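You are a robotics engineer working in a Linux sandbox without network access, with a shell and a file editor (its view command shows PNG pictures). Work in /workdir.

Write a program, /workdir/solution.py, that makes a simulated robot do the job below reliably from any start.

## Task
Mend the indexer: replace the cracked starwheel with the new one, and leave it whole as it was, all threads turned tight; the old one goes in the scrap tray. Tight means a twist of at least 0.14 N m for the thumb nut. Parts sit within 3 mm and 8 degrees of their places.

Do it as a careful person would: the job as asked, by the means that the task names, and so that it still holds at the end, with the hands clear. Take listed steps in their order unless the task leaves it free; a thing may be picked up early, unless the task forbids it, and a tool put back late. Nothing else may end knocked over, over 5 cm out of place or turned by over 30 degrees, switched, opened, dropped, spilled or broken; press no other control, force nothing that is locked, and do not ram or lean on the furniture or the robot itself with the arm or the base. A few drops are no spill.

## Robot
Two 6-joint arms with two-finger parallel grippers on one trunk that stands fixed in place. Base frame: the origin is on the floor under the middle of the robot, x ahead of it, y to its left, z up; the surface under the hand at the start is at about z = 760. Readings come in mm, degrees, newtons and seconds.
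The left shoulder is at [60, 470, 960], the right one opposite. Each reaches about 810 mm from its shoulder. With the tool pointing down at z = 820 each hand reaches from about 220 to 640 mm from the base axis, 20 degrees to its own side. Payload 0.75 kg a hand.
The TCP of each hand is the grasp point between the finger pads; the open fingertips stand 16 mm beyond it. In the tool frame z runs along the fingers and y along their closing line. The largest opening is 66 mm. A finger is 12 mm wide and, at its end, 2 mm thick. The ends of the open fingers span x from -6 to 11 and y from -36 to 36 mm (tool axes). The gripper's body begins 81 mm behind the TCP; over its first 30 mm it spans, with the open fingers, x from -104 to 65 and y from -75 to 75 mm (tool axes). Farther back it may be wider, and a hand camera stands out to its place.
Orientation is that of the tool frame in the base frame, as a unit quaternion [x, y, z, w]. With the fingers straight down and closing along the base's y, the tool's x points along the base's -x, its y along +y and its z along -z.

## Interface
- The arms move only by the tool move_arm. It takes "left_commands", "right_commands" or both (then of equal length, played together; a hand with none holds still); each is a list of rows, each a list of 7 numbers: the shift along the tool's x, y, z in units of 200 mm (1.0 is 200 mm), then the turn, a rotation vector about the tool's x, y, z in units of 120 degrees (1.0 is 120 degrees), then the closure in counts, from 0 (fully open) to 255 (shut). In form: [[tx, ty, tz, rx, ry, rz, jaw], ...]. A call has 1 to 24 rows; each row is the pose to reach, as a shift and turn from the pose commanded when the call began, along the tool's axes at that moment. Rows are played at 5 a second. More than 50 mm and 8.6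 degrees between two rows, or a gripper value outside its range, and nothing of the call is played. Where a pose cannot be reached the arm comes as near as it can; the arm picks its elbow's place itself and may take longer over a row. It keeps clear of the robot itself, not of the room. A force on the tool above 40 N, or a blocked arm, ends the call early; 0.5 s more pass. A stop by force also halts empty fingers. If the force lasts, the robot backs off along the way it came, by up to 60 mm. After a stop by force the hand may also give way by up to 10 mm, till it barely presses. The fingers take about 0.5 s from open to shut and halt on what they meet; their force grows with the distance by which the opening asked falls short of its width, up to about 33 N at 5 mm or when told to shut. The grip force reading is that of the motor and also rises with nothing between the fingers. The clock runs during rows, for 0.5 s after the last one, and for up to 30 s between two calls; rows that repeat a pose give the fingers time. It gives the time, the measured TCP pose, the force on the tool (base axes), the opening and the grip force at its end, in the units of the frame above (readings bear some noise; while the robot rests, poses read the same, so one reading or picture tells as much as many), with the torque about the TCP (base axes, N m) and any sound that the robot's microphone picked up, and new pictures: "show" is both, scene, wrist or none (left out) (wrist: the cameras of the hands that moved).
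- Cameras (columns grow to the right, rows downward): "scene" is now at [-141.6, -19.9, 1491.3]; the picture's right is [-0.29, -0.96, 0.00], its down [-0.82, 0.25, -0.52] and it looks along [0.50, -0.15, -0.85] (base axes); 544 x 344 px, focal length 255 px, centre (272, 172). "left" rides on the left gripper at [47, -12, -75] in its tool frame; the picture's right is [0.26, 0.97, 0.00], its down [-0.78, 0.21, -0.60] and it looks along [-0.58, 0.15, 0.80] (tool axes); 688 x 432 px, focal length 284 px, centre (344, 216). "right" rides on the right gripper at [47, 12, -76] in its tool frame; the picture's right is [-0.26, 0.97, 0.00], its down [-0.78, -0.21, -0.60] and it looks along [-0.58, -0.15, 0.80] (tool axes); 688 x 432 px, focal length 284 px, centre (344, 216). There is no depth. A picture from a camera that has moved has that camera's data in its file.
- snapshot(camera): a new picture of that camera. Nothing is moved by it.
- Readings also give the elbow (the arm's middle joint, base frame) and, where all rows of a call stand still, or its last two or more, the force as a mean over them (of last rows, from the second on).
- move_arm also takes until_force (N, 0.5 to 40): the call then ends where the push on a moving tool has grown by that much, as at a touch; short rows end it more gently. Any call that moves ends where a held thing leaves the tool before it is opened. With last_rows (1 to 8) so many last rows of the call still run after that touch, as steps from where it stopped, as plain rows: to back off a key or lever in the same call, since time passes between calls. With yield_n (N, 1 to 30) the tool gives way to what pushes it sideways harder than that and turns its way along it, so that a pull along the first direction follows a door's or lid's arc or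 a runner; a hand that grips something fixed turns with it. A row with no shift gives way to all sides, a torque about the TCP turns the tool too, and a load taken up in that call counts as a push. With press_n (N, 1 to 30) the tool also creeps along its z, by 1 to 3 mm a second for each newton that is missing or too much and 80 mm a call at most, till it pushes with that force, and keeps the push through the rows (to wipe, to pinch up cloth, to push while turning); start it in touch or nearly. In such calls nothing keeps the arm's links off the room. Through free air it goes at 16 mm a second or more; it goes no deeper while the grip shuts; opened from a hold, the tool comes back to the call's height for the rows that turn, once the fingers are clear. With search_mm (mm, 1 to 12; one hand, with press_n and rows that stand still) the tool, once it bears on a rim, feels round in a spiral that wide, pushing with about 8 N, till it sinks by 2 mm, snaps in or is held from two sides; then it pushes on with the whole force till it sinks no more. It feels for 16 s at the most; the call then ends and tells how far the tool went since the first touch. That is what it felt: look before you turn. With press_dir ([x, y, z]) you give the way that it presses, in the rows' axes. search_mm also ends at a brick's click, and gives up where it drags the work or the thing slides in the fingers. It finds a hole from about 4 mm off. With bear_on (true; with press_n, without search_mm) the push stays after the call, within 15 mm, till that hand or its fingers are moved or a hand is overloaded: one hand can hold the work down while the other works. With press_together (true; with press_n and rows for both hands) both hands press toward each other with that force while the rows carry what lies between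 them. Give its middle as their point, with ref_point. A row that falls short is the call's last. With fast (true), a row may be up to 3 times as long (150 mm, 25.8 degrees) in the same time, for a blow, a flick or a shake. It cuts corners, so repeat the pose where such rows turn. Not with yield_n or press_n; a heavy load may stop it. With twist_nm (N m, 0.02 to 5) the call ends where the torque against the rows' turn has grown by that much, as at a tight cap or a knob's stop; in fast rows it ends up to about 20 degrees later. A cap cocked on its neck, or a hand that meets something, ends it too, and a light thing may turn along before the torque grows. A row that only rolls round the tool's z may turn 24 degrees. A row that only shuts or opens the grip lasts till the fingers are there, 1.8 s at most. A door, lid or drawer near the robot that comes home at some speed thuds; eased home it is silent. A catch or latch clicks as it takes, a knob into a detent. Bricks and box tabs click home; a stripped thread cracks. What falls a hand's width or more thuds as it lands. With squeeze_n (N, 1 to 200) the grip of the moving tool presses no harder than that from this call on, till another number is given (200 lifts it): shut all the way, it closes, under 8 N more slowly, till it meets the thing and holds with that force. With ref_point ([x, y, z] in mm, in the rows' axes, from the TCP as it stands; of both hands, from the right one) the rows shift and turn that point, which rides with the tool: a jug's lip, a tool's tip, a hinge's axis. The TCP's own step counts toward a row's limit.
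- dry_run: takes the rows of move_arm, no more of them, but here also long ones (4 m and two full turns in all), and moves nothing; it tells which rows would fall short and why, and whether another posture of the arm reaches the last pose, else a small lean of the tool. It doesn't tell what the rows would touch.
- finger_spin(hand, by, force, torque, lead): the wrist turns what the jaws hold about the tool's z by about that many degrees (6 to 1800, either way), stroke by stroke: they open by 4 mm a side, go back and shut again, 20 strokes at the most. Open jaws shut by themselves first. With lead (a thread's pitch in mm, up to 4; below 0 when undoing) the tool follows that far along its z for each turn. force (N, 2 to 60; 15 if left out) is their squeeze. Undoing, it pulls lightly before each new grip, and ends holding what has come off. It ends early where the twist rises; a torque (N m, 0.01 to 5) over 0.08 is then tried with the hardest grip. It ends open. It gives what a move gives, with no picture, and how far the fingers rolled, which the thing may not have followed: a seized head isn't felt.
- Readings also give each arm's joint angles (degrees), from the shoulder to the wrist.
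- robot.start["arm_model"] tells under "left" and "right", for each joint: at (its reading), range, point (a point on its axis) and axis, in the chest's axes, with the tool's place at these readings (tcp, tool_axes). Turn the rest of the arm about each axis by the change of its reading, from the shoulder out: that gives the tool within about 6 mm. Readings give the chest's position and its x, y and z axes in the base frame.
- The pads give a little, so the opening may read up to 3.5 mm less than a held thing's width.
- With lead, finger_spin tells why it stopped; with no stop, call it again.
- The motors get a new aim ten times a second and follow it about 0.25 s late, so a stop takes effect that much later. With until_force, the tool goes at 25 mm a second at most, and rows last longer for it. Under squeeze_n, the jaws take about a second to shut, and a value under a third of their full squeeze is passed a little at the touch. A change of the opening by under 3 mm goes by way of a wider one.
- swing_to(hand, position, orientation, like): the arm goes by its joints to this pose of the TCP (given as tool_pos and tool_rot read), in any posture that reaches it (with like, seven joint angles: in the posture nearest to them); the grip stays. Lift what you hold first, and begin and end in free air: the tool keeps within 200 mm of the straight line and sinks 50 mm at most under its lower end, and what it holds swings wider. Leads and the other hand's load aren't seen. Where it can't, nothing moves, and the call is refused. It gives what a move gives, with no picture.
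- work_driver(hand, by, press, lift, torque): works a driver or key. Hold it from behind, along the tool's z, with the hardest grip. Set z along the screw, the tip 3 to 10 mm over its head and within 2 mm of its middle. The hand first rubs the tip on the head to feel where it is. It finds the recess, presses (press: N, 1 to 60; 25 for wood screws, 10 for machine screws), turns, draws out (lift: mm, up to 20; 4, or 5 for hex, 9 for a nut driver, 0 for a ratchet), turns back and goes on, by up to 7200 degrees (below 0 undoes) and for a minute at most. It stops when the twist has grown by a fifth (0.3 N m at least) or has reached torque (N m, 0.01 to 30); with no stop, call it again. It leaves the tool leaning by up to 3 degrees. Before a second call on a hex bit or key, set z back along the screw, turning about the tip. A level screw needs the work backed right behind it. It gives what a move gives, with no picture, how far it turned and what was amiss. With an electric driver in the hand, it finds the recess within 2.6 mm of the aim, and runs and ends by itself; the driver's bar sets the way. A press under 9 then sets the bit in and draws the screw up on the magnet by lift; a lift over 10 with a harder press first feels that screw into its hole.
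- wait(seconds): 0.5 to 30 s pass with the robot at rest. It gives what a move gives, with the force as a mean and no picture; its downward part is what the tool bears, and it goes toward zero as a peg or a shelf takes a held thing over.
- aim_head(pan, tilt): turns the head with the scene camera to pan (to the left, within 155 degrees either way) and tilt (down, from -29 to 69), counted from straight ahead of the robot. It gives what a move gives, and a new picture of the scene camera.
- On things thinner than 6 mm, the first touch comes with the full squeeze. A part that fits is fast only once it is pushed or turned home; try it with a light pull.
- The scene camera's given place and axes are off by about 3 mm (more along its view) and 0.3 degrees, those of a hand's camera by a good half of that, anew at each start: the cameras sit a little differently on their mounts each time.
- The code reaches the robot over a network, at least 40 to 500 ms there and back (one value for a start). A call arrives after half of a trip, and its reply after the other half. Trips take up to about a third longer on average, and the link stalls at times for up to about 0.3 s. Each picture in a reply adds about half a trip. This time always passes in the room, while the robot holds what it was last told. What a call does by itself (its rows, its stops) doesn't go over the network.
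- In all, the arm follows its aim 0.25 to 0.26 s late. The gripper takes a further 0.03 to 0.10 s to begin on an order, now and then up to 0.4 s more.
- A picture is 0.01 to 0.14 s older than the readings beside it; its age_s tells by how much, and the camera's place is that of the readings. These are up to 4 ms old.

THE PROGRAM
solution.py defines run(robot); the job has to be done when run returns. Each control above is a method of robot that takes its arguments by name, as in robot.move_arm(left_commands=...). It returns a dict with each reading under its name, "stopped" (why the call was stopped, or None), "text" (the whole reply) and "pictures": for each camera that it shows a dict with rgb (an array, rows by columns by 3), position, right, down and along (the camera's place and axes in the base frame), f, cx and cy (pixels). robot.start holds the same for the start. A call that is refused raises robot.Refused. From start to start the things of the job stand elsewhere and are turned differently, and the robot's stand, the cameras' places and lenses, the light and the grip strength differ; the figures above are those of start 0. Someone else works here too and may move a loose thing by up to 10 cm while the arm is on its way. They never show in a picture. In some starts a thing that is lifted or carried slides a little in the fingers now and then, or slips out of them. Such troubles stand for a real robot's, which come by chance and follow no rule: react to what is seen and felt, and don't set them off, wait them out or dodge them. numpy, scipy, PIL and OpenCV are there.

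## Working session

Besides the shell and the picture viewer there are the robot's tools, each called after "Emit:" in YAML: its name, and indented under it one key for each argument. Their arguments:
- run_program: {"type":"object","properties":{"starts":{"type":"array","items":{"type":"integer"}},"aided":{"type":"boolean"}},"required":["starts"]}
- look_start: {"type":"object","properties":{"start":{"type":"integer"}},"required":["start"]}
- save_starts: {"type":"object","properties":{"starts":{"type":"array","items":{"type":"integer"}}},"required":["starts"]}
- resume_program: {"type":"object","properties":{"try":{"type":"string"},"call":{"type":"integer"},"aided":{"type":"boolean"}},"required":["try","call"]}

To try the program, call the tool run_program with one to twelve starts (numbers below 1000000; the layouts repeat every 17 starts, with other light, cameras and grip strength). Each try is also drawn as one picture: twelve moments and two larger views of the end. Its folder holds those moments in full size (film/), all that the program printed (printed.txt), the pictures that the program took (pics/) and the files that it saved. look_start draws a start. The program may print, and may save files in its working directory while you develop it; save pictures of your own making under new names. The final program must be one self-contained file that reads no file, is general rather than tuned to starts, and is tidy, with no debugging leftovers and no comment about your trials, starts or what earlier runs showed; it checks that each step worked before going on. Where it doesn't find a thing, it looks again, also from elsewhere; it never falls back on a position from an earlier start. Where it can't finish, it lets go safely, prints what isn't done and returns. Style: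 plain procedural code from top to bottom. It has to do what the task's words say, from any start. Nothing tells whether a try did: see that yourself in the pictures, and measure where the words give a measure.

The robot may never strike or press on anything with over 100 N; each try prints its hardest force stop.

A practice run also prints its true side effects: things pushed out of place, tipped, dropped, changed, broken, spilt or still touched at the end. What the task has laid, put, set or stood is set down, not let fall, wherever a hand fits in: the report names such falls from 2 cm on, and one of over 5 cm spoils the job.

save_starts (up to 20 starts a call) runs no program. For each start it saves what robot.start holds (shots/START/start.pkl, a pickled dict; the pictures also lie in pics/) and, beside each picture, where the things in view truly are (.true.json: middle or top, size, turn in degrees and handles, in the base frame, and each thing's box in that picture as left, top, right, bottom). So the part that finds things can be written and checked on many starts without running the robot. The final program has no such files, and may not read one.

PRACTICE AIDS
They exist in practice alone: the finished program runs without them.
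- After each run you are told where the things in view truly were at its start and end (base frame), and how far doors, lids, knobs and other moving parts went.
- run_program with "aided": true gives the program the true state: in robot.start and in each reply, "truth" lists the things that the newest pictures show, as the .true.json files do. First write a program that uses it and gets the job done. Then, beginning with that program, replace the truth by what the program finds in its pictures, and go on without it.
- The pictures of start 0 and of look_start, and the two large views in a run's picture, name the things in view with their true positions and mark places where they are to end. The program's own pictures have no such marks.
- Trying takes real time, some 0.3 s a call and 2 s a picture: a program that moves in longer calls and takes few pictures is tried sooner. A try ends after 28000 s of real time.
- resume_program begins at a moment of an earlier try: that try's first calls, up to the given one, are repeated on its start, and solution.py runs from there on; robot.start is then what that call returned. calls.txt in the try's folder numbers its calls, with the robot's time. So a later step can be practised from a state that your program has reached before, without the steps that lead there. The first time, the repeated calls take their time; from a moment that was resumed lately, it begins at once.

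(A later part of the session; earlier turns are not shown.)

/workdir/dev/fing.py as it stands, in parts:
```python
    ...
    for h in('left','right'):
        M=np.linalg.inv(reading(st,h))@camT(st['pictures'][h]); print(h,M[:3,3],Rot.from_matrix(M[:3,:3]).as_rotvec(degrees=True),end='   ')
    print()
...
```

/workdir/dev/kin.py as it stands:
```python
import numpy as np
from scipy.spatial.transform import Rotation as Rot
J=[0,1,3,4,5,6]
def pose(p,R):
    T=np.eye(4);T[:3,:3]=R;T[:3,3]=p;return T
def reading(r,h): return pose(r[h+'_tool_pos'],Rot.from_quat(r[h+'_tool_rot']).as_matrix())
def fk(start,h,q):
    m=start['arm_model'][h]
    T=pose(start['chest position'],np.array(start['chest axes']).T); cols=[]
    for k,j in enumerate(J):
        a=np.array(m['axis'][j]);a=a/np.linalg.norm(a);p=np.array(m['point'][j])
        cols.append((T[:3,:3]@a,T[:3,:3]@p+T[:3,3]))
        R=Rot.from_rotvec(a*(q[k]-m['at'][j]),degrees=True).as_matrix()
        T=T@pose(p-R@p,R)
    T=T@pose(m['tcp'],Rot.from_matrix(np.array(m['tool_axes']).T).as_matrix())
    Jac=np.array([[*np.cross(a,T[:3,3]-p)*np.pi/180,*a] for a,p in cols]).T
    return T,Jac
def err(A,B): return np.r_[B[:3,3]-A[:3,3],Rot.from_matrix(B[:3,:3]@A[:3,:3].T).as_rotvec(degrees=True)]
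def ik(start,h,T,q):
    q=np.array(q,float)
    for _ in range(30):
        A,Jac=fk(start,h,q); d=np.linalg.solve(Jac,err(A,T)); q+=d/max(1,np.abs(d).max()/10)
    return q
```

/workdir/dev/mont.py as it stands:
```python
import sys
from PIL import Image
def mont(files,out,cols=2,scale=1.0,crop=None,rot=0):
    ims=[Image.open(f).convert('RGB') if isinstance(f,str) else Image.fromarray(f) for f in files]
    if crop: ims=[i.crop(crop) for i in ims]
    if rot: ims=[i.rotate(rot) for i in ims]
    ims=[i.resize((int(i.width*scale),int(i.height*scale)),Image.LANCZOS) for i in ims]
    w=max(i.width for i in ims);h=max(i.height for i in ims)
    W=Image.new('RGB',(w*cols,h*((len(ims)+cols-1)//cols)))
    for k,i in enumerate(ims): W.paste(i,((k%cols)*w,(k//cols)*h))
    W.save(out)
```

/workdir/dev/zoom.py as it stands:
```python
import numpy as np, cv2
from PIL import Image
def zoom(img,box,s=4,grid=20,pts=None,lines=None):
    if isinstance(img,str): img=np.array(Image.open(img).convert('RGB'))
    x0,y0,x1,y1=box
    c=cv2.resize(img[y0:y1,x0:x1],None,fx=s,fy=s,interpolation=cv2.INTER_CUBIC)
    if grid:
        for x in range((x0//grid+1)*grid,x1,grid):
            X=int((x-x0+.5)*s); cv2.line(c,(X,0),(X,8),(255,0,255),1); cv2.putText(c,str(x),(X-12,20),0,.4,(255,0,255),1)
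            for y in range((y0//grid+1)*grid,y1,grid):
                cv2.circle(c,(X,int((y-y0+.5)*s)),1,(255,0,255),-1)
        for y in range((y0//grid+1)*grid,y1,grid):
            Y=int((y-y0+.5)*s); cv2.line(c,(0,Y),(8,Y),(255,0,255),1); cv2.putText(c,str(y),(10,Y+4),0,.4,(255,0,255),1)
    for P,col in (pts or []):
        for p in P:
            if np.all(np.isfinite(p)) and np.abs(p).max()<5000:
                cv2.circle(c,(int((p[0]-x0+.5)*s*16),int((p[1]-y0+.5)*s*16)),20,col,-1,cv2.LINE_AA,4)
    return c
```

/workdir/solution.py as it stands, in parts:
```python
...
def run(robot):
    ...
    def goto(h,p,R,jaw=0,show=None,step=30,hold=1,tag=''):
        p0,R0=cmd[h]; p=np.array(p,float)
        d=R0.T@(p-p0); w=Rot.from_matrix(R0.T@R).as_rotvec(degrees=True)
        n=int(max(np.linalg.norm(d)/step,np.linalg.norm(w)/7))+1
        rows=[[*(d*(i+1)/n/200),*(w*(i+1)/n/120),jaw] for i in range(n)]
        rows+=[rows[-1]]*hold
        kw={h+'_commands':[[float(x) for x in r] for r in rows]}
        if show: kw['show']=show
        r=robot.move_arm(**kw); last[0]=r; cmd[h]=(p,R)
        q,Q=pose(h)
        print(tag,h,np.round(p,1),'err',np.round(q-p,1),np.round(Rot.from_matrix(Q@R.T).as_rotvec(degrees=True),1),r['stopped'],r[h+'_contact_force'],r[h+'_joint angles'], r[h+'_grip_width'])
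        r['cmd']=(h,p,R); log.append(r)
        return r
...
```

View /workdir/pics/a.png

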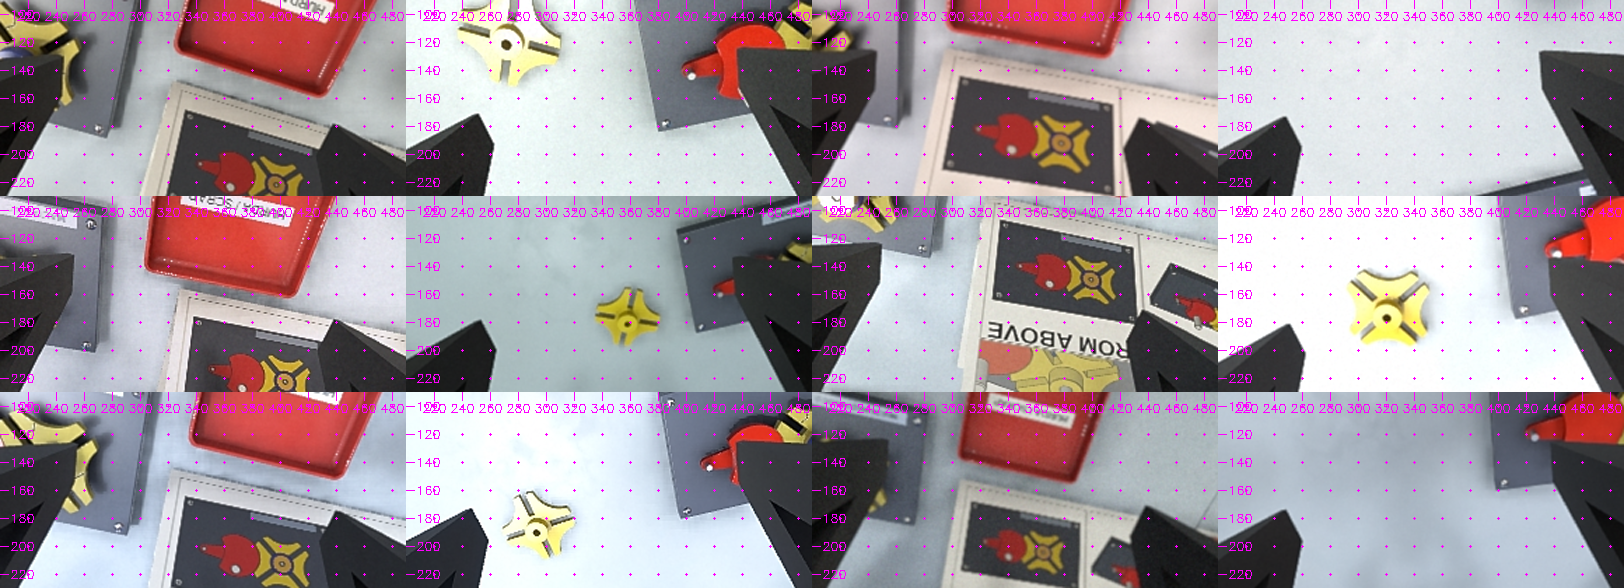

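```bash
cd /workdir/dev; cat > trk.py <<'EOF'
import cv2
import numpy as np
from scipy.spatial.transform import Rotation as Rot
from kin import pose, reading
inv=np.linalg.inv
def shift(x=0.,y=0.,z=0.): return pose([x,y,z],np.eye(3))
def turn(axis,deg): return pose([0,0,0],Rot.from_euler(axis,deg,degrees=True).as_matrix())
def nudge(v): return pose(v[:3],Rot.from_rotvec(v[3:],degrees=True).as_matrix())
def offset(A,B):
    D=inv(A)@B
    return np.r_[D[:3,3],Rot.from_matrix(D[:3,:3]).as_rotvec(degrees=True)]
def apply(T,P): return np.asarray(P)@T[:3,:3].T+T[:3,3]

def arc(x,y,r,a0=0,a1=360):
    a=np.radians(np.linspace(a0,a1,int(abs(a1-a0)/4)+2))
    return np.c_[x+r*np.cos(a),y+r*np.sin(a)]
def box(x0,x1,y0,y1): return np.array([[x0,y0],[x1,y0],[x1,y1],[x0,y1]],float)

def prism(outline,z0,z1,hollow=False,gap=1.5,count=None):
    """An upright prism over a counter-clockwise outline; hollow ones are bores or labels, which hide nothing."""
    ring=np.vstack([outline,outline[:1]])
    ring=ring[np.r_[True,np.linalg.norm(np.diff(ring,axis=0),axis=1)>1e-6]]
    step=np.diff(ring,axis=0)
    length=np.linalg.norm(step,axis=1)
    along=np.r_[0,np.cumsum(length)]
    n=count or int(along[-1]/gap)
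    s=(np.arange(n)+.5)*along[-1]/n
    k=np.searchsorted(along,s)-1
    tangent=step/length[:,None]
    low=outline.min(0)-1
    mask=np.zeros(tuple(((outline.max(0)+1-low)*4).astype(int)[::-1]+1),np.uint8)
    cv2.fillPoly(mask,[np.round((outline-low)*64).astype(np.int32)],1,shift=4)
    return dict(ring=ring[:-1],ring_tangent=tangent,xy=ring[k]+tangent[k]*(s-along[k])[:,None],tangent=tangent[k],z0=z0,z1=z1,hollow=hollow,
                low=low,mask=cv2.erode(mask,np.ones((5,5),np.uint8))>0)

RAY=np.array([1,2,3,4.5,6,8,10,12,15,18,21,24,28,32,36,41,46,52,58])
def hidden(model,P,eye):
    ray=eye-P
    Q=P[:,None]+RAY[:,None]*(ray/np.linalg.norm(ray,axis=1,keepdims=True))[:,None]
    hit=np.zeros(Q.shape[:2],bool)
    for s in model:
        if not s['hollow']:
            i=((Q[...,:2]-s['low'])*4+.5).astype(int)
            near=(Q[...,2]>s['z0']+.1)&(Q[...,2]<s['z1']-.1)&(i>=0).all(-1)&(i<s['mask'].shape[::-1]).all(-1)
            hit[near]|=s['mask'][i[near][:,1],i[near][:,0]]
    return hit.any(1)

def raw_edges(s,eye):
    P,D=[],[]
    flat=np.c_[s['tangent'],np.zeros(len(s['xy']))]
    cross=lambda t,p:t[:,1]*(eye[0]-p[:,0])-t[:,0]*(eye[1]-p[:,1])>0
    facing=cross(s['tangent'],s['xy'])
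    for z,seen in ((s['z1'],eye[2]>s['z1']),(s['z0'],eye[2]<s['z0'])):
        keep=np.full(len(flat),seen)|(facing&(not s['hollow']))
        P.append(np.c_[s['xy'],np.full(len(flat),z)][keep]);D.append(flat[keep])
    if not s['hollow']:
        facing=cross(s['ring_tangent'],s['ring'])
        z=np.arange(s['z0']+1,s['z1']-.5,1.5)
        for p in s['ring'][facing!=np.roll(facing,1)]:
            P.append(np.c_[np.tile(p,(len(z),1)),z]);D.append(np.tile([0.,0,1],(len(z),1)))
    return np.vstack(P),np.vstack(D)

def project(view,P):
    q=apply(view['inv'],P)
    return view['f']*q[:,:2]/np.maximum(q[:,2:],1)+view['centre']

def usable(view,px):
    i=np.round(px).astype(int)
    ok=(i>=0).all(1)&(i<view['free'].shape[::-1]).all(1)
    ok[ok]=view['free'][i[ok,1],i[ok,0]]
    return ok

def edges(view,model,T,blockers=()):
    eye=apply(inv(T),view['pose'][:3,3])
    P,D=map(np.vstack,zip(*[raw_edges(s,eye) for s in model]))
    keep=~hidden(model,P,eye)
    for other,U in blockers:
        keep&=~hidden(other,apply(inv(U)@T,P),apply(inv(U),view['pose'][:3,3]))
    return P[keep],D[keep]

def normals(view,T,P,D):
    px=project(view,apply(T,P))
    t=project(view,apply(T,P+.1*D))-px
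    t/=np.linalg.norm(t,axis=1,keepdims=True)+1e-9
    return px,np.c_[-t[:,1],t[:,0]]

def find_edges(view,px,n,reach):
    """Distance along each normal to the likeliest edge, and how strong that edge is (0 to 1)."""
    d=np.arange(-reach-1.5,reach+1.51,.5)
    profile=0
    for side in(-1.2,0,1.2):
        at=(px[:,None]+d[:,None]*n[:,None]+side*n[:,None,::-1]*[1,-1]).astype(np.float32)
        profile=profile+cv2.remap(view['feature'],at[...,0],at[...,1],cv2.INTER_LINEAR,borderMode=cv2.BORDER_REPLICATE)/3
    g=np.linalg.norm(profile[:,4:]-profile[:,:-4],axis=2)
    mid=g[:,1:-1]
    strength=np.where((mid>=g[:,:-2])&(mid>g[:,2:]),mid**2/(mid**2+20**2),0)
    k=np.argmax(strength*np.sqrt(np.sqrt(mid))*np.exp(-.5*(d[3:-3]/(.7*reach))**2),axis=1)
    i=np.arange(len(px))
    a,b,c=g[i,k],g[i,k+1],g[i,k+2]
    return d[3:-3][k]+np.clip(.25*(a-c)/np.minimum(a-2*b+c,-1e-6),-.25,.25),strength[i,k]

def fit(view,model,T,spread,prior=None,reaches=(8,6,5,4,3,2,2),blockers=(),edge_fn=None):
    prior=T if prior is None else prior
    W=np.diag(1/np.square(spread))
    for reach in reaches:
        P,D=edge_fn(T) if edge_fn else edges(view,model,T,blockers)
        px,n=normals(view,T,P,D)
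        ok=usable(view,px) if not edge_fn else np.ones(len(px),bool)
        if ok.sum()<12: return T,0.,0
        P,px,n=P[ok],px[ok],n[ok]
        d,strength=find_edges(view,px,n,reach)
        Jac=np.stack([((project(view,apply(T@nudge(.01*e),P))-px)*n).sum(1)*100 for e in np.eye(6)],1)
        v=np.zeros(6); back=offset(T,prior)
        for _ in range(6):
            w=strength/(1+((d-Jac@v)/(.25*reach))**2)**2*.3
            v=np.linalg.solve((Jac.T*w)@Jac+W,(Jac.T*w)@d+W@back)
        T=T@nudge(v)
    good=(np.abs(d-Jac@v)<1)&(strength>.25)
    return T,good.mean(),len(good)

def slopes(view):
    if 'slopes' not in view:
        f=cv2.GaussianBlur(view['feature'],(0,0),1.0)
        gx,gy=cv2.Sobel(f,-1,1,0)/4,cv2.Sobel(f,-1,0,1)/4
        xx,yy,xy=(gx*gx).sum(2),(gy*gy).sum(2),(gx*gy).sum(2)
        power=xx+yy+25**2
        maps=[]
        for a in np.arange(8)*np.pi/8:
            m=np.clip(((xx-yy)*np.cos(2*a)+2*xy*np.sin(2*a))/power,0,1)**2
            m=cv2.GaussianBlur(cv2.dilate(m.astype(np.float32),np.ones((3,3))),(0,0),1.3)
            m[~view['free']]=.2
            maps.append(np.pad(m,1,constant_values=.2))
        view['slopes']=np.array(maps)
    return view['slopes']

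def search(view,model,guesses,reach,blockers=(),keep=3):
    """Slides each guess over the picture and returns the best few."""
    maps=slopes(view)
    grid=np.arange(-reach,reach+1,2)
    found=[]
    for T in guesses:
        P,D=edges(view,model,T,blockers)
        pick=slice(None,None,len(P)//300+1)
        px,n=normals(view,T,P[pick],D[pick])
        k=np.round(np.arctan2(n[:,1],n[:,0])*8/np.pi).astype(int)%8
        i=np.round(px).astype(int)+1
        u=np.clip(i[:,:1]+grid,0,maps.shape[2]-1); v=np.clip(i[:,1:]+grid,0,maps.shape[1]-1)
        score=maps[k[:,None,None],v[:,:,None],u[:,None,:]].mean(0)
        b,a=np.unravel_index(score.argmax(),score.shape)
        depth=apply(view['inv']@T,P.mean(0))[2]
        found.append((score.max(),shift(*view['pose'][:3,:2]@[grid[a],grid[b]]*depth/view['f'])@T))
    found.sort(key=lambda f:-f[0])
    return [f[1] for f in found[:keep]]

MOUNT={'right':pose([47.1,12.4,-75.1],Rot.from_rotvec([-25.64,-33.3,100.82],degrees=True).as_matrix()),
       'left':pose([47.0,-12.1,-75.0],Rot.from_rotvec([-31.13,-23.98,72.41],degrees=True).as_matrix())}
FINGER=[np.array([[9,0,17.5],[9,2,17.5],[-2,0,17.5],[-2,2,17.5],[-19,7,-58],[-19,30,-58],[21,5,-37],[15,27,-40],[-19,0,-30]]),
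        np.array([[x,y,z] for y in(6,32) for x,z in((20,-37),(25,-41),(27,-47),(26,-53),(20,-58),(-19,-66),(-19,-58))])]
def make_view(r,h,mount=None):
    p=r['pictures'][h]
    C=pose(p['position'],Rot.from_matrix(np.array([p['right'],p['down'],p['along']]).T).as_matrix())
    rgb=p['rgb'].astype(np.float32)
    R,G,B=rgb.transpose(2,0,1)
    view=dict(rgb=p['rgb'],f=p['f'],centre=np.array([p['cx'],p['cy']])-.5,feature=np.dstack([(R+G+B)/3,R-G,(R+G)/2-B]))
    free=np.ones(rgb.shape[:2],np.uint8)
    if h!='scene':
        view['tool']=C@inv(MOUNT[h])
        if mount is not None: C=view['tool']@mount
    view['pose'],view['inv']=C,inv(C)
    if h!='scene':
        view['width']=r[h+'_grip_width']
        for side in(-1,1):
            for part in FINGER:
                px=project(view,apply(view['tool'],(part+[0,view['width']/2,0])*[1,side,1]))
                cv2.fillConvexPoly(free,cv2.convexHull(np.clip(px,-5000,5000).astype(np.int32)),0)
        free=cv2.erode(free,np.ones((7,7),np.uint8))
    view['free']=free>0
    return view

G=dict(xn=-68,xf=55.6,yr=-126.6,yl=62.7,zp=18.3,lxn=-65.7,lxf=-54.5,lyr=-43.6,lyl=45.4,hx=18.9,hy=-56,hr=5,hz=61,dr=28,dz0=31,dz1=39,cr=40.7,
       ra=39.8,w=3.7,ri=15,rc=28.5,wt=8,hub=12,bore=4.2,col=15,cb=4.2,nr=12.2,nb=3,nz=4,pr=3,pz=39,br=8,bz=7,bh=4,tr=3,sz=32,tz=44)
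def wheel_model(g,n=None):
    q=[]
    c=np.degrees(np.arccos((56**2+g['rc']**2-g['ra']**2)/(2*56*g['rc'])))
    side=arc(56,0,g['rc'],180+c,180-c)
    tip=np.sqrt(g['ra']**2-g['w']**2)
    slot=np.array([[tip,-g['w']],[g['ri'],-g['w']],[g['ri'],g['w']],[tip,g['w']]])@turn('z',45)[:2,:2].T
    o=np.vstack([np.vstack([side,slot])@turn('z',90*k)[:2,:2].T for k in range(4)])
    return [prism(o,0,g['wt'],count=320),prism(arc(0,0,g['hub']),g['wt'],20,count=50),prism(arc(0,0,g['bore']),0,20,True,count=18)]
def collar_model(g): return [prism(arc(0,0,g['col']),0,12,count=64),prism(arc(0,0,g['cb']),0,12,True,count=18)]
def nut_model(g): return [prism(arc(0,0,g['nr']),g['nz'],14,count=52),prism(arc(0,0,g['nb']),0,14,True,count=14)]
def base_model(g):
    a=np.degrees(np.arccos((56**2+g['dr']**2-g['cr']**2)/(2*56*g['dr'])))
    b=np.degrees(np.arccos((56**2+g['cr']**2-g['dr']**2)/(2*56*g['cr'])))
    disc=np.vstack([arc(0,-56,g['dr'],-90+a,270-a),arc(0,-112,g['cr'],90+b,90-b)])
    return [prism(box(g['xn'],g['xf'],g['yr'],g['yl']),0,g['zp'],count=250),prism(box(g['lxn'],g['lxf'],g['lyr'],g['lyl']),0,g['zp']+.2,True,count=80),
            prism(disc,g['dz0'],g['dz1'],count=116),prism(arc(g['hx'],g['hy'],g['hr']),g['dz1'],g['hz'],count=20)]
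def lifted(model,z): return [dict(s,z0=s['z0']+z,z1=s['z1']+z) for s in model]
def full_model(g): return base_model(g)+lifted(wheel_model(g),31)+lifted(collar_model(g),51)+lifted(nut_model(g),64)
def overlay(view,items,box=None,s=2):
    from zoom import zoom
    img=view['rgb'].copy(); e=view['free'].astype(np.uint8); e=(cv2.dilate(e,np.ones((2,2)))-e)>0; img[e]=(0,255,255)
    pts=[]
    for (m,T),col in zip(items,[(0,255,0),(255,0,255),(0,128,255),(255,0,0)]):
        P,D=edges(view,m,T,[(a,b) for a,b in items if a is not m]); px=project(view,apply(T,P)); pts.append((px[usable(view,px)],col))
    return zoom(img,box or (0,0,img.shape[1],img.shape[0]),s,grid=0,pts=pts)
EOF
cat > t1.py <<'EOF'
import pickle,time
from trk import *
from mont import mont
np.set_printoptions(precision=2,suppress=True,linewidth=200,floatmode='fixed',sign=' ')
M=full_model(G); out=[];ims=[]
for run in ('002','003'):
  L=pickle.load(open(f'/workdir/runs/{run}_start0/log.pkl','rb'))
  for k,r in enumerate(L):
    for h in ('left','right'):
        if h in r.get('pictures',{}):
            p=np.array(r[h+'_tool_pos'])
            if abs(p[1]-12)>60: continue
            t=time.time()
            v=make_view(r,h); T0=shift(410,12,760)
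            gs=[shift(z=dz)@T0@turn('z',a) for a in(-4,0,4) for dz in(-12,0,12)]
            best=max((fit(v,M,T,[20,20,20,6,6,6]) for T in search(v,M,gs,44)),key=lambda f:f[1])
            T,q,n=best
            true=T0@inv(T)@v['tool']
            print(run,k,h[0],p,'tool err',true[:3,3]-v['tool'][:3,3],Rot.from_matrix(true[:3,:3]@v['tool'][:3,:3].T).as_rotvec(degrees=True),'q %.2f %d t %.2f'%(q,n,time.time()-t))
            out.append((r,h,T)); ims.append(overlay(v,[(M,T)],(100,0,600,280),1.6))
pickle.dump(out,open('fits0.pkl','wb'))
mont([ims[i] for i in (0,3,5,7,-5,-1)],'/workdir/pics/a.png',2)
EOF
python3 t1.py
```

```text
002 7 r [ 383.00   11.50  931.00] tool err [-1.72  9.92 11.86] [ 2.75 -3.32  1.05] q 0.86 1237 t 0.53
002 8 r [ 401.60   12.20  889.50] tool err [-4.40  5.61  1.11] [ 0.98 -2.35  1.18] q 0.87 1018 t 0.47
002 9 r [ 409.60   14.00  866.10] tool err [-3.96  6.42 -1.63] [ 0.39 -2.09  1.15] q 0.88 926 t 0.44
002 10 r [348.40 -18.90 832.20] tool err [-8.61  6.65  0.80] [ 0.87 -2.15  2.52] q 0.84 1061 t 0.47
002 11 r [347.80  -6.10 916.80] tool err [-3.85  6.90  2.27] [ 1.03 -2.26  1.44] q 0.88 1242 t 0.47
003 1 l [ 329.20   63.20  961.10] tool err [-2.27  0.47 -1.91] [-2.01  1.66  3.12] q 0.85 882 t 0.46
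003 2 l [ 377.50   11.40  920.20] tool err [-1.47 -0.04 -2.24] [-2.03  1.54  3.04] q 0.88 1152 t 0.45
003 3 l [ 403.40   12.20  875.80] tool err [-1.03  0.61 -2.18] [-2.18  1.46  3.11] q 0.87 963 t 0.45
003 7 l [ 409.10   10.70  875.50] tool err [-0.66  0.98 -1.99] [-2.21  1.47  3.05] q 0.84 950 t 0.43
003 11 l [ 407.10   13.50  865.30] tool err [-0.82  0.57 -2.09] [-2.16  1.45  3.11] q 0.86 929 t 0.44
003 15 l [ 401.90   13.30  864.80] tool err [-0.69  0.72 -2.09] [-2.14  1.42  3.18] q 0.87 946 t 0.44
003 19 l [ 403.60   10.90  873.70] tool err [-0.86  0.65 -2.18] [-2.12  1.49  3.11] q 0.87 953 t 0.45
003 23 l [ 403.90   16.40  863.90] tool err [-0.92  0.56 -1.99] [-2.16  1.41  3.17] q 0.86 941 t 0.43
003 27 l [ 406.60   13.00  876.40] tool err [-0.67  0.87 -2.09] [-2.18  1.48  3.09] q 0.87 949 t 0.43
003 31 l [ 406.90    7.30  875.70] tool err [-0.89  0.60 -1.92] [-2.12  1.48  3.00] q 0.84 958 t 0.43
003 35 l [ 404.20   10.90  864.20] tool err [-1.00  0.66 -2.04] [-2.15  1.42  3.14] q 0.86 935 t 0.42
003 39 l [ 402.50   13.20  866.60] tool err [-1.09  0.70 -2.14] [-2.12  1.43  3.11] q 0.86 950 t 0.43
003 43 l [ 404.60   11.00  866.80] tool err [-0.84  0.67 -1.91] [-2.15  1.44  3.12] q 0.86 939 t 0.42
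003 47 l [ 404.70   11.00  863.20] tool err [-1.05  0.66 -1.83] [-2.15  1.42  3.12] q 0.85 930 t 0.42
003 51 l [ 403.10   13.20  864.20] tool err [-1.02  1.03 -2.21] [-2.12  1.41  3.13] q 0.86 940 t 0.44
003 52 l [ 403.60   12.60  866.20] tool err [-1.63  0.68 -2.11] [-2.22  1.47  3.14] q 0.85 1005 t 0.47
003 53 l [ 404.30   11.70  864.60] tool err [-1.72  0.09 -1.96] [-2.26  1.60  3.08] q 0.89 887 t 0.42
003 54 l [ 404.50   11.60  869.30] tool err [-0.35  0.54 -1.81] [-2.10  1.46  3.07] q 0.84 988 t 0.44
003 55 l [ 403.90   12.50  869.10] tool err [ 0.06 -0.08 -2.29] [-2.23  1.42  3.09] q 0.82 1043 t 0.43
003 56 l [ 404.50   11.80  868.50] tool err [-1.04  0.87 -1.94] [-2.09  1.48  3.12] q 0.87 939 t 0.41
003 57 l [ 350.60   11.70  852.00] tool err [-1.81  2.88 -3.85] [-2.20  1.68  3.49] q 0.86 1021 t 0.45
003 58 l [ 379.90   48.40  872.70] tool err [ 1.46  1.00  0.34] [-2.03  1.69  4.18] q 0.89 1061 t 0.44
003 74 r [402.20 -32.00 901.00] tool err [-2.77  6.27  0.95] [ 0.94 -2.45  1.42] q 0.86 1074 t 0.43
003 75 r [392.60  -2.00 881.60] tool err [-3.65  7.27  0.89] [ 1.00 -2.42  1.37] q 0.86 969 t 0.44
```

View /workdir/pics/a.png

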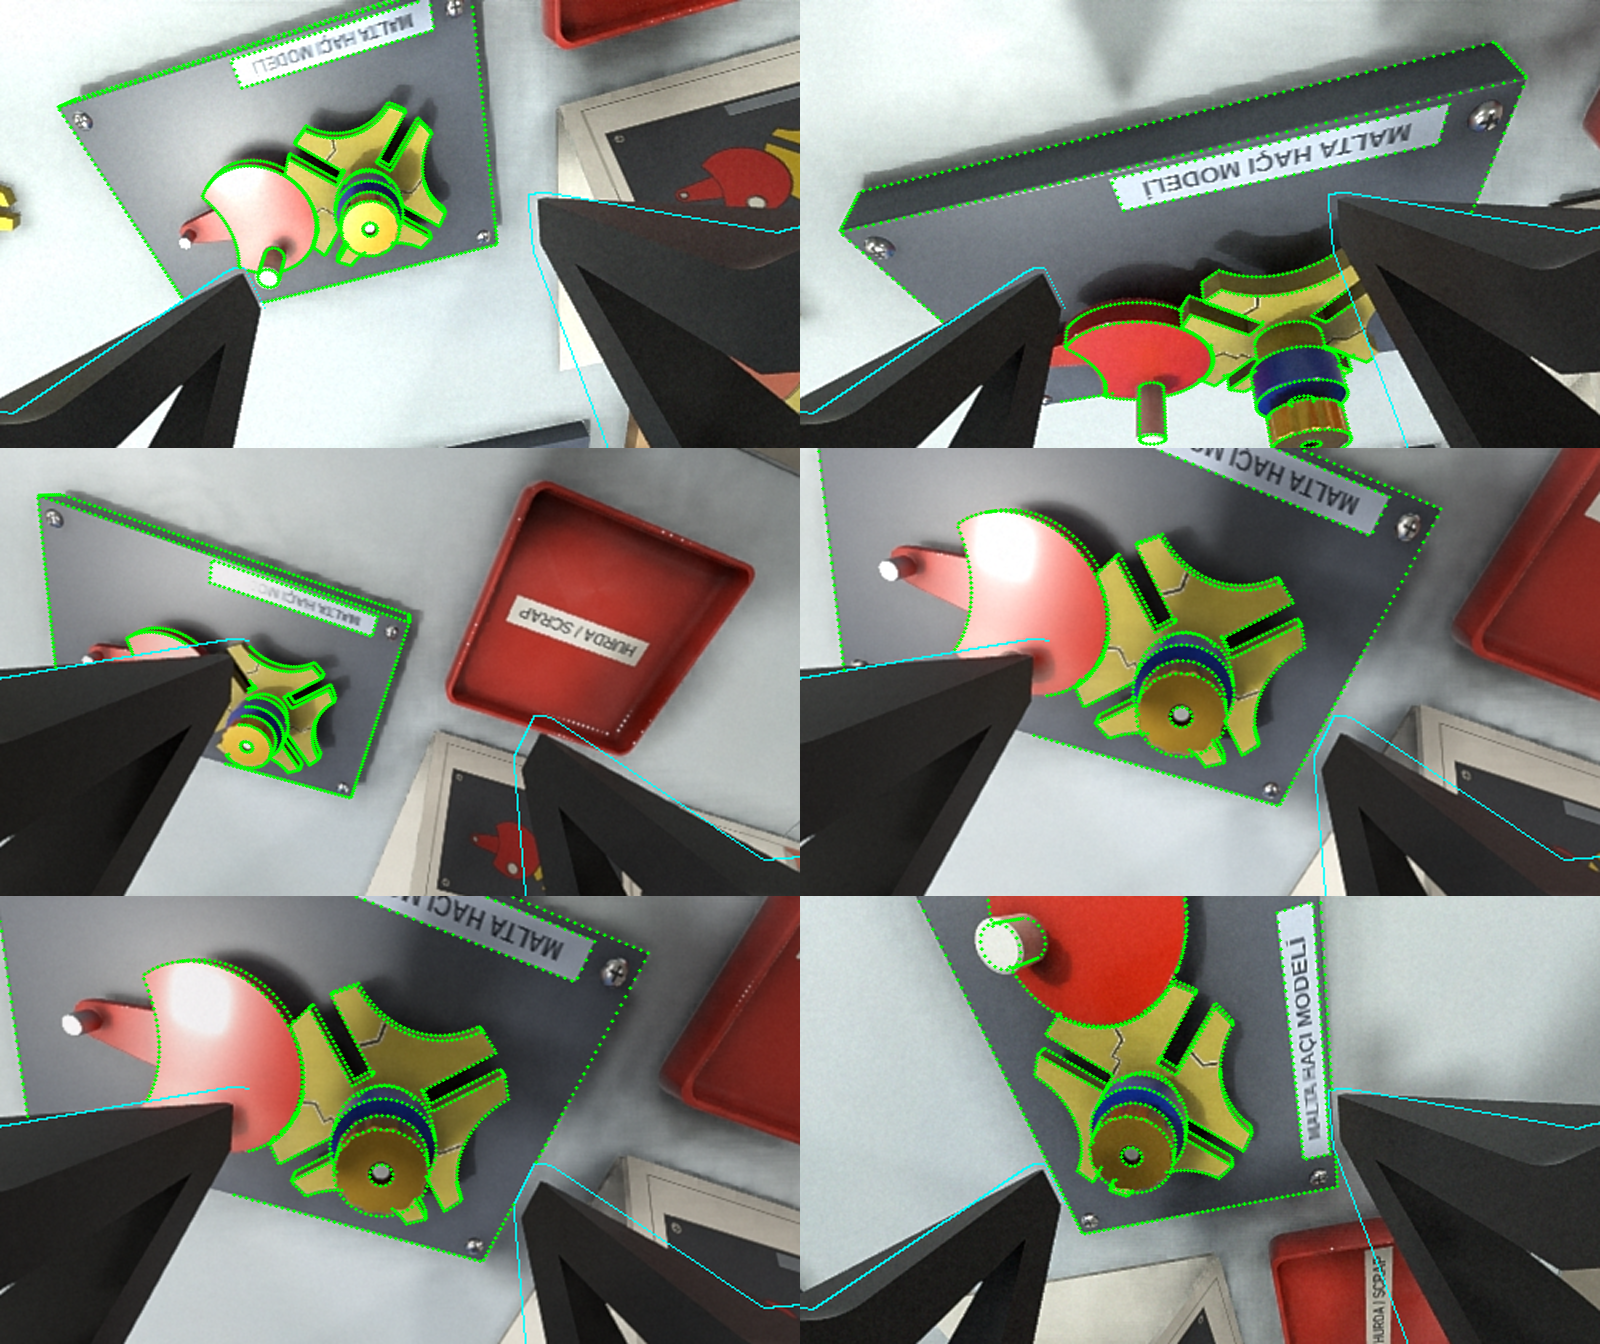

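```bash
cd /workdir; (cat dev/kin.py; cat <<'EOF'
import pickle
DOWN=np.diag([-1.,1,-1])
def run(robot):
    st=robot.start; last=[st]; log=[]
    def joints(h): return np.array(last[0][h+'_joint angles'])[J]
    def play(h,T0,Ts,**kw):
        rows=[]
        for T in Ts:
            D=np.linalg.inv(T0)@T
            rows.append([float(x) for x in [*(D[:3,3]/200),*(Rot.from_matrix(D[:3,:3]).as_rotvec(degrees=True)/120),0]])
        last[0]=robot.move_arm(**{h+'_commands':rows},**kw); return last[0]
    def goto(h,p):
        A=reading(last[0],h); B=pose(p,DOWN); e=err(A,B); n=int(np.linalg.norm(e[:3])/30)+1
        Ts=[pose(A[:3,3]+e[:3]*(i+1)/n,Rot.from_rotvec(e[3:]*(i+1)/n,degrees=True).as_matrix()@A[:3,:3]) for i in range(n)]
        play(h,A,Ts+Ts[-1:]*2)
    goto('left',[250,300,1000]); goto('right',[250,-300,1000])
    for h,p in(('left',[400,30,880]),('right',[330,-150,850])):
        goto(h,p)
        c0=joints(h); c=c0.copy()
        step=np.array([.12,.25,.25,.2,.2,.15])
        for s in [1]*8+[-1]*12+[1]*12:
            A=fk(st,h,c)[0]; c=c+s*step; B=fk(st,h,c)[0]
            r=play(h,A,[B,B]); log.append((h,c-c0,c0,r))
        for k in range(3):
            r=last[0]=robot.wait(seconds=2); log.append((h,c-c0,c0,r))
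        goto(h,[250,300 if h=='left' else -300,1000])
    pickle.dump(log,open('log.pkl','wb'))
EOF
) > solution.py
```

```text
(no output)
```

Emit:
run_program:
  starts: [0,5,6,15]
  aided: true

```text
start 0: the program ran to its end; ended at 96 s after 76 calls; force stops 0; side effects: none; picture: runs/004_start0/film.png
truly, at the start (base frame, mm): new starwheel middle [362.0, -214.0, 770.0], turned 16.0 degrees; thrust collar middle [410.0, 12.0, 817.0], turned -90.0 degrees; thumb nut middle [410.0, 12.0, 831.0], turned -90.0 degrees; cracked starwheel middle [410.0, 12.0, 801.0], turned -90.0 degrees; scrap tray top [320.0, 170.0, 764.0], turned -90.0 degrees; driver disc middle [412.0, -45.0, 794.0], turned to 0.0 degrees (shut 0.0, open 360.0); scrap tray middle [320.0, 170.0, 771.0], turned -90.0 degrees; indexer leaflet middle [501.0, 325.0, 893.0], turned -90.0 degrees
truly, at the end (base frame, mm): new starwheel middle [362.0, -214.0, 770.0], turned 16.0 degrees; thrust collar middle [410.0, 12.0, 817.0], turned -90.0 degrees; thumb nut middle [410.0, 12.0, 831.0], turned -90.0 degrees; cracked starwheel middle [410.0, 12.0, 801.0], turned -90.0 degrees; scrap tray top [320.0, 170.0, 764.0], turned -90.0 degrees; scrap tray middle [320.0, 170.0, 771.0], turned -90.0 degrees; indexer leaflet middle [501.0, 325.0, 893.0], turned -90.0 degrees; driver disc middle [412.0, -45.0, 794.0], turned to 0.0 degrees (shut 0.0, open 360.0)
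truly, parts that move: driver disc turns from 0 (shut) to 360 (open) degrees: 0 at the start, 0 to 0 on the way, 0 at the end

start 5: the program ran to its end; ended at 111 s after 76 calls; force stops 0; side effects: none; picture: runs/004_start5/film.png
truly, at the start (base frame, mm): new starwheel middle [332.0, -176.0, 770.0], turned 133.0 degrees; thrust collar middle [410.0, 62.0, 817.0], turned -90.0 degrees; thumb nut middle [410.0, 62.0, 831.0], turned -90.0 degrees; cracked starwheel middle [410.0, 62.0, 801.0], turned -90.0 degrees; scrap tray top [320.0, 220.0, 764.0], turned -90.0 degrees; driver disc middle [412.0, 5.0, 794.0], turned to 0.0 degrees (shut 0.0, open 360.0); scrap tray middle [320.0, 220.0, 771.0], turned -90.0 degrees; indexer leaflet middle [499.0, 359.0, 893.0], turned -90.0 degrees
truly, at the end (base frame, mm): new starwheel middle [332.0, -176.0, 770.0], turned 133.0 degrees; thrust collar middle [410.0, 62.0, 817.0], turned -90.0 degrees; thumb nut middle [410.0, 62.0, 831.0], turned -90.0 degrees; cracked starwheel middle [410.0, 62.0, 801.0], turned -90.0 degrees; scrap tray top [320.0, 220.0, 764.0], turned -90.0 degrees; scrap tray middle [320.0, 220.0, 771.0], turned -90.0 degrees; indexer leaflet middle [499.0, 359.0, 893.0], turned -90.0 degrees; driver disc middle [412.0, 5.0, 794.0], turned to 0.0 degrees (shut 0.0, open 360.0)
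truly, parts that move: driver disc turns from 0 (shut) to 360 (open) degrees: 0 at the start, 0 to 0 on the way, 0 at the end

start 6: the program ran to its end; ended at 94 s after 76 calls; force stops 0; side effects: none; picture: runs/004_start6/film.png
truly, at the start (base frame, mm): new starwheel middle [438.0, -118.0, 770.0], turned -16.0 degrees; thrust collar middle [410.0, 112.0, 817.0], turned -90.0 degrees; thumb nut middle [410.0, 112.0, 831.0], turned -90.0 degrees; cracked starwheel middle [410.0, 112.0, 801.0], turned -90.0 degrees; scrap tray top [320.0, 270.0, 764.0], turned -90.0 degrees; driver disc middle [412.0, 55.0, 794.0], turned to 0.0 degrees (shut 0.0, open 360.0); scrap tray middle [320.0, 270.0, 771.0], turned -90.0 degrees; indexer leaflet middle [497.0, 426.0, 893.0], turned -89.0 degrees
truly, at the end (base frame, mm): new starwheel middle [438.0, -118.0, 770.0], turned -16.0 degrees; thrust collar middle [410.0, 112.0, 817.0], turned -90.0 degrees; thumb nut middle [410.0, 112.0, 831.0], turned -90.0 degrees; cracked starwheel middle [410.0, 112.0, 801.0], turned -90.0 degrees; scrap tray top [320.0, 270.0, 764.0], turned -90.0 degrees; scrap tray middle [320.0, 270.0, 771.0], turned -90.0 degrees; indexer leaflet middle [497.0, 426.0, 893.0], turned -89.0 degrees; driver disc middle [412.0, 55.0, 794.0], turned to 0.0 degrees (shut 0.0, open 360.0)
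truly, parts that move: driver disc turns from 0 (shut) to 360 (open) degrees: 0 at the start, 0 to 0 on the way, 0 at the end

start 15: the program ran to its end; ended at 96 s after 76 calls; force stops 0; side effects: none; picture: runs/004_start15/film.png
truly, at the start (base frame, mm): new starwheel middle [480.0, -116.0, 770.0], turned 36.0 degrees; thrust collar middle [460.0, 62.0, 817.0], turned -90.0 degrees; thumb nut middle [460.0, 62.0, 831.0], turned -90.0 degrees; cracked starwheel middle [460.0, 62.0, 801.0], turned -90.0 degrees; scrap tray top [370.0, 220.0, 764.0], turned -90.0 degrees; driver disc middle [462.0, 5.0, 794.0], turned to 0.0 degrees (shut 0.0, open 360.0); scrap tray middle [370.0, 220.0, 771.0], turned -90.0 degrees; indexer leaflet middle [551.0, 375.0, 893.0], turned -90.0 degrees
truly, at the end (base frame, mm): new starwheel middle [480.0, -116.0, 770.0], turned 36.0 degrees; thrust collar middle [460.0, 62.0, 817.0], turned -90.0 degrees; thumb nut middle [460.0, 62.0, 831.0], turned -90.0 degrees; cracked starwheel middle [460.0, 62.0, 801.0], turned -90.0 degrees; scrap tray top [370.0, 220.0, 764.0], turned -90.0 degrees; scrap tray middle [370.0, 220.0, 771.0], turned -90.0 degrees; indexer leaflet middle [551.0, 375.0, 893.0], turned -90.0 degrees; driver disc middle [462.0, 5.0, 794.0], turned to 0.0 degrees (shut 0.0, open 360.0)
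truly, parts that move: driver disc turns from 0 (shut) to 360 (open) degrees: 0 at the start, 0 to 0 on the way, 0 at the end
```

```bash
cd /workdir/dev; python3 -c "import matplotlib; print(matplotlib.__version__)"; cat > plot.py <<'EOF'
import numpy as np, cv2
COL=[(220,0,0),(0,150,0),(0,0,220),(200,0,200),(0,160,160),(120,120,0)]
def panel(curves,title='',size=(270,200),dots=True):
    W,H=size; im=np.full((H,W,3),255,np.uint8)
    X=np.concatenate([c[0] for c in curves]);Y=np.concatenate([c[1] for c in curves])
    x0,x1,y0,y1=X.min(),X.max()+1e-6,Y.min(),Y.max()+1e-6
    f=lambda x,y:(int(35+(W-45)*(x-x0)/(x1-x0)),int(H-18-(H-36)*(y-y0)/(y1-y0)))
    cv2.rectangle(im,f(x0,y0),f(x1,y1),(200,200,200))
    if y0<0<y1: cv2.line(im,f(x0,0),f(x1,0),(200,200,200))
    for k,(x,y) in enumerate(curves):
        P=[f(a,b) for a,b in zip(x,y)]
        for a,b in zip(P,P[1:]): cv2.line(im,a,b,COL[k%6],1,cv2.LINE_AA)
        if dots:
            for a in P: cv2.circle(im,a,2,COL[k%6],-1)
    T=lambda s,p:cv2.putText(im,s,p,0,.36,(0,0,0),1,cv2.LINE_AA)
    T(title,(40,12));T('%.2f'%y1,(0,22));T('%.2f'%y0,(0,H-18));T('%.2f'%x0,(30,H-4));T('%.2f'%x1,(W-40,H-4))
    return im
EOF
cat > an2.py <<'EOF'
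import pickle
from kin import *
from plot import *
from mont import mont
def fused(st,r,h):
    q0=np.array(r[h+'_joint angles'])[J]; A,Jac=fk(st,h,q0); w=np.array([1/.15]*3+[1/.05]*3)
    return q0+np.linalg.lstsq(np.vstack([Jac*w[:,None],np.eye(6)/.04]),np.r_[err(A,reading(r,h))*w,np.zeros(6)],rcond=None)[0]
ims=[]
for h in('left','right'):
    C=[[] for _ in range(6)];D=[[] for _ in range(6)]
    for s in(0,5,6,15):
        st=pickle.load(open(f'/workdir/shots/{s}/start.pkl','rb'))
        L=[l for l in pickle.load(open(f'/workdir/runs/004_start{s}/log.pkl','rb')) if l[0]==h]
        c=np.array([l[1] for l in L]); q=np.array([fused(st,l[3],h)-l[2] for l in L])
        tau=np.array([fk(st,h,l[2]+l[1])[1].T@np.r_[np.array(l[3][h+'_contact_force'])*.18/np.pi,l[3][h+'_wrist_torque']] for l in L])
        for j in range(6): C[j].append((c[:,j],c[:,j]-q[:,j])); D[j].append((c[:,j],tau[:,j]))
    ims+=[panel(C[j],f'{h} j{j} c-q vs c') for j in range(6)]+[panel(D[j],f'{h} j{j} tau vs c') for j in range(6)]
mont(ims,'/workdir/pics/a.png',6)
EOF
python3 an2.py
```

```text
Traceback (most recent call last):
  File "<string>", line 1, in <module>
    import matplotlib; print(matplotlib.__version__)
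    ^^^^^^^^^^^^^^^^^
ModuleNotFoundError: No module named 'matplotlib'
```

View /workdir/pics/a.png

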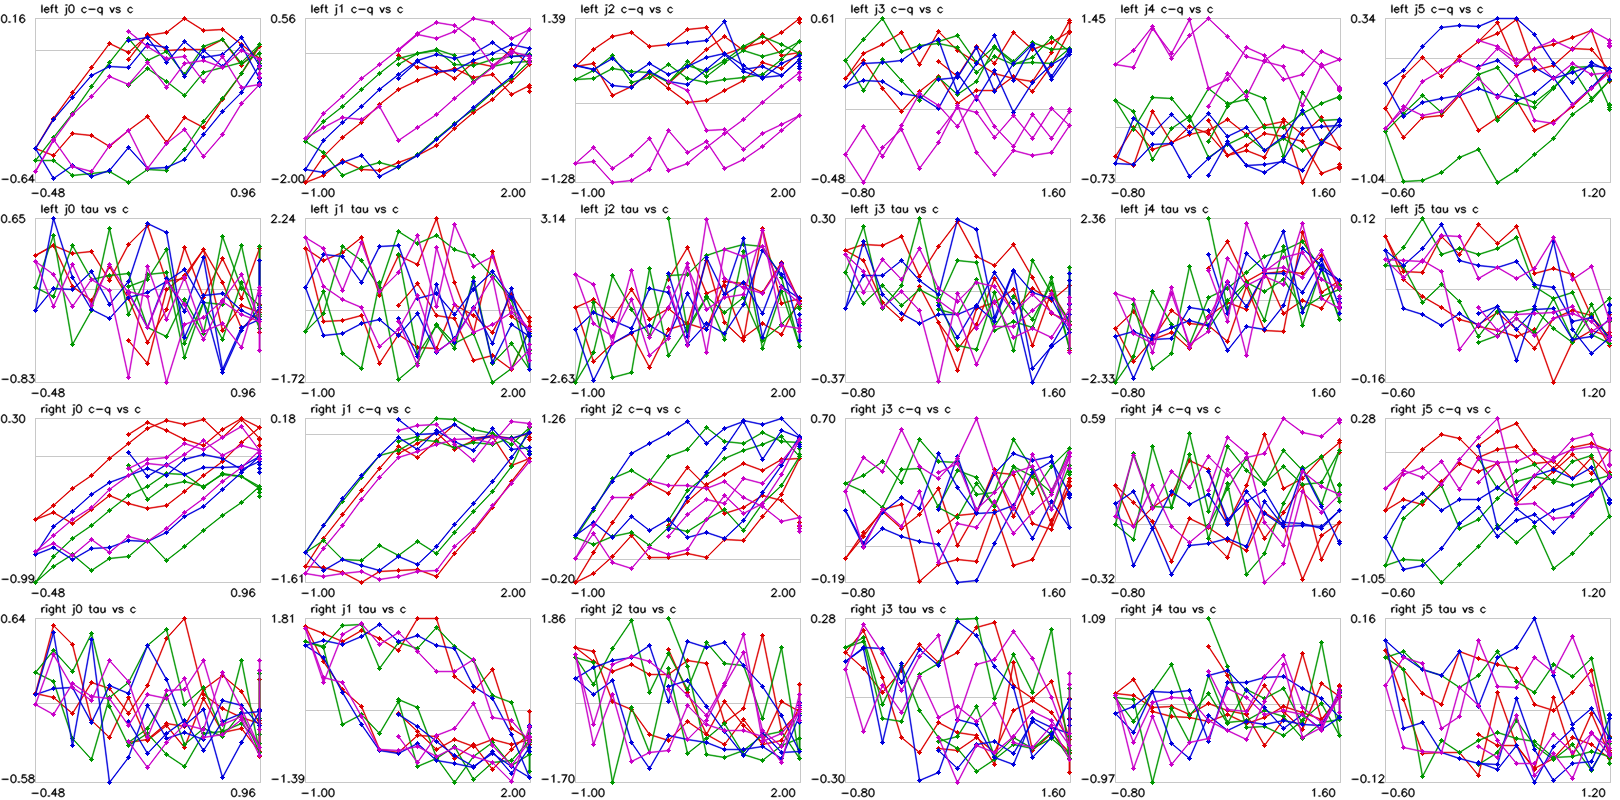

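```bash
cd /workdir/dev; cat > an3.py <<'EOF'
import pickle
from kin import *
np.set_printoptions(precision=2,suppress=True,linewidth=200,floatmode='fixed',sign=' ')
for s in(0,15):
    st=pickle.load(open(f'/workdir/shots/{s}/start.pkl','rb'))
    L=[l for l in pickle.load(open(f'/workdir/runs/004_start{s}/log.pkl','rb')) if l[0]=='right']
    for l in L[-10:]:
        r=l[3];print(r['time'],r['right_tool_pos'],r['right_tool_rot'],r['right_joint angles'],err(fk(st,'right',l[1]+l[2])[0],reading(r,'right')))
EOF
python3 an3.py
cat > calfing.py <<'EOF'
import pickle
from trk import *
from scipy.optimize import least_squares
np.set_printoptions(precision=2,suppress=True,linewidth=200,floatmode='fixed',sign=' ')
# finger silhouette lines, each from a tip corner back along the finger
F0=dict(a=(9,0.3,17.5),b=(-1,.5,17.5),oa=(15,27,-40),ia=(20.2,5.8,-36.9),ib=(-19,7,-58))
views=[]
for s in range(17):
    st=pickle.load(open(f'/workdir/shots/{s}/start.pkl','rb'))
    views.append((s,'right',make_view(st,'right')));views.append((s,'left',make_view(st,'left')))
L=pickle.load(open('/workdir/runs/003_start0/log.pkl','rb'))
from zoom import zoom
from mont import mont
ims=[]
for r in (L[-13],L[-11]):
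    v=make_view(r,'right')
    g=(255*(v['rgb']/255.)**0.6).astype(np.uint8)
    w=v['width']
    c=project(v,apply(v['tool'],[[4,-w/2,17],[4,w/2,17]])).astype(int)
    for x,y in c: ims.append(zoom(g,(x-40,y-30,x+40,y+50),5,grid=10))
mont(ims,'/workdir/pics/a.png',4)
EOF
python3 calfing.py
```

```text
79.8 [328.5, -151.8, 848.5] [0.003, 1.0, -0.004, -0.006] [49.7, 22.5, 0.0, 101.2, 0.3, 57.2, 49.9] [ 4.26  2.59  1.72  0.46 -0.37 -0.15]
80.8 [326.4, -153.6, 846.1] [0.004, 1.0, -0.007, -0.009] [49.8, 22.5, 0.0, 101.6, 0.3, 57.2, 50.0] [ 5.07  2.01  2.14  0.54 -0.60 -0.13]
81.8 [323.7, -155.2, 843.6] [0.005, 1.0, -0.011, -0.011] [49.9, 22.6, 0.0, 102.1, 0.3, 57.1, 50.3] [ 5.29  1.66  2.42  0.52 -0.95 -0.09]
82.8 [319.7, -156.9, 840.0] [0.008, 1.0, -0.016, -0.02] [50.0, 23.0, 0.0, 102.3, 0.7, 57.6, 50.4] [ 4.23  1.23  1.56  0.38 -0.49 -0.30]
83.8 [317.2, -157.3, 837.9] [0.008, 1.0, -0.02, -0.023] [50.3, 23.2, 0.0, 102.4, 0.7, 57.7, 50.7] [ 4.67  2.12  2.16  0.37 -0.71 -0.15]
84.7 [314.5, -158.8, 834.8] [0.01, 0.999, -0.022, -0.029] [50.3, 23.5, 0.0, 102.7, 1.2, 57.8, 50.7] [ 4.91  1.93  1.72  0.58 -0.59 -0.24]
85.7 [310.8, -160.3, 831.9] [0.01, 0.999, -0.027, -0.033] [50.5, 23.7, 0.0, 103.1, 1.1, 57.9, 51.0] [ 4.16  1.77  1.44  0.45 -0.69 -0.09]
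88.3 [310.4, -160.5, 831.6] [0.01, 0.999, -0.028, -0.033] [50.5, 23.7, 0.0, 103.2, 1.2, 57.9, 51.0] [ 3.76  1.57  1.14  0.34 -0.69 -0.09]
90.9 [310.4, -160.6, 831.5] [0.01, 0.999, -0.028, -0.033] [50.5, 23.8, 0.0, 103.2, 1.2, 58.0, 51.0] [ 3.76  1.47  1.04  0.34 -0.69 -0.09]
93.5 [310.1, -160.7, 831.2] [0.009, 0.999, -0.028, -0.033] [50.6, 23.8, 0.0, 103.2, 1.2, 58.0, 51.0] [ 3.46  1.37  0.74  0.34 -0.68  0.03]
79.7 [327.8, -150.3, 846.5] [-0.001, 1.0, -0.005, -0.005] [50.0, 22.8, 0.0, 101.1, 0.1, 56.9, 49.7] [ 3.73  2.94  1.50  0.33 -0.79  0.57]
80.7 [325.5, -151.6, 844.1] [0.004, 1.0, -0.009, -0.008] [50.1, 23.0, 0.0, 101.4, 0.1, 57.0, 50.5] [ 4.36  2.87  1.91  0.30 -1.02  0.14]
81.7 [322.9, -152.3, 841.9] [0.006, 1.0, -0.01, -0.014] [50.2, 23.2, 0.0, 101.6, 0.6, 57.2, 50.5] [ 4.69  3.42  2.49  0.62 -0.91  0.05]
82.7 [320.1, -153.7, 838.5] [0.008, 1.0, -0.013, -0.02] [50.2, 23.4, 0.0, 102.0, 1.0, 57.2, 50.5] [ 4.83  3.30  1.82  0.72 -0.79 -0.04]
83.7 [316.4, -155.8, 835.0] [0.006, 1.0, -0.019, -0.024] [50.4, 23.7, 0.0, 102.3, 0.9, 57.5, 50.6] [ 4.08  2.50  1.01  0.48 -0.89  0.35]
84.7 [313.3, -157.4, 833.5] [0.009, 0.999, -0.022, -0.03] [50.5, 23.7, 0.0, 102.7, 1.3, 57.7, 50.7] [ 3.94  2.22  2.16  0.58 -0.77  0.14]
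85.7 [310.8, -158.5, 830.9] [0.009, 0.999, -0.026, -0.033] [50.6, 24.0, 0.0, 102.9, 1.3, 57.8, 50.9] [ 4.40  2.46  2.17  0.57 -0.99  0.30]
88.3 [310.4, -158.7, 830.6] [0.01, 0.999, -0.027, -0.033] [50.6, 24.0, 0.0, 103.0, 1.3, 57.8, 51.0] [ 4.00  2.26  1.87  0.45 -0.99  0.19]
90.9 [310.0, -158.7, 830.4] [0.01, 0.999, -0.027, -0.034] [50.7, 24.0, 0.0, 103.0, 1.3, 57.8, 51.0] [ 3.60  2.26  1.67  0.46 -0.87  0.18]
93.5 [309.7, -158.8, 830.1] [0.01, 0.999, -0.027, -0.034] [50.7, 24.0, 0.0, 103.0, 1.4, 57.8, 51.0] [ 3.30  2.16  1.37  0.46 -0.87  0.18]
```

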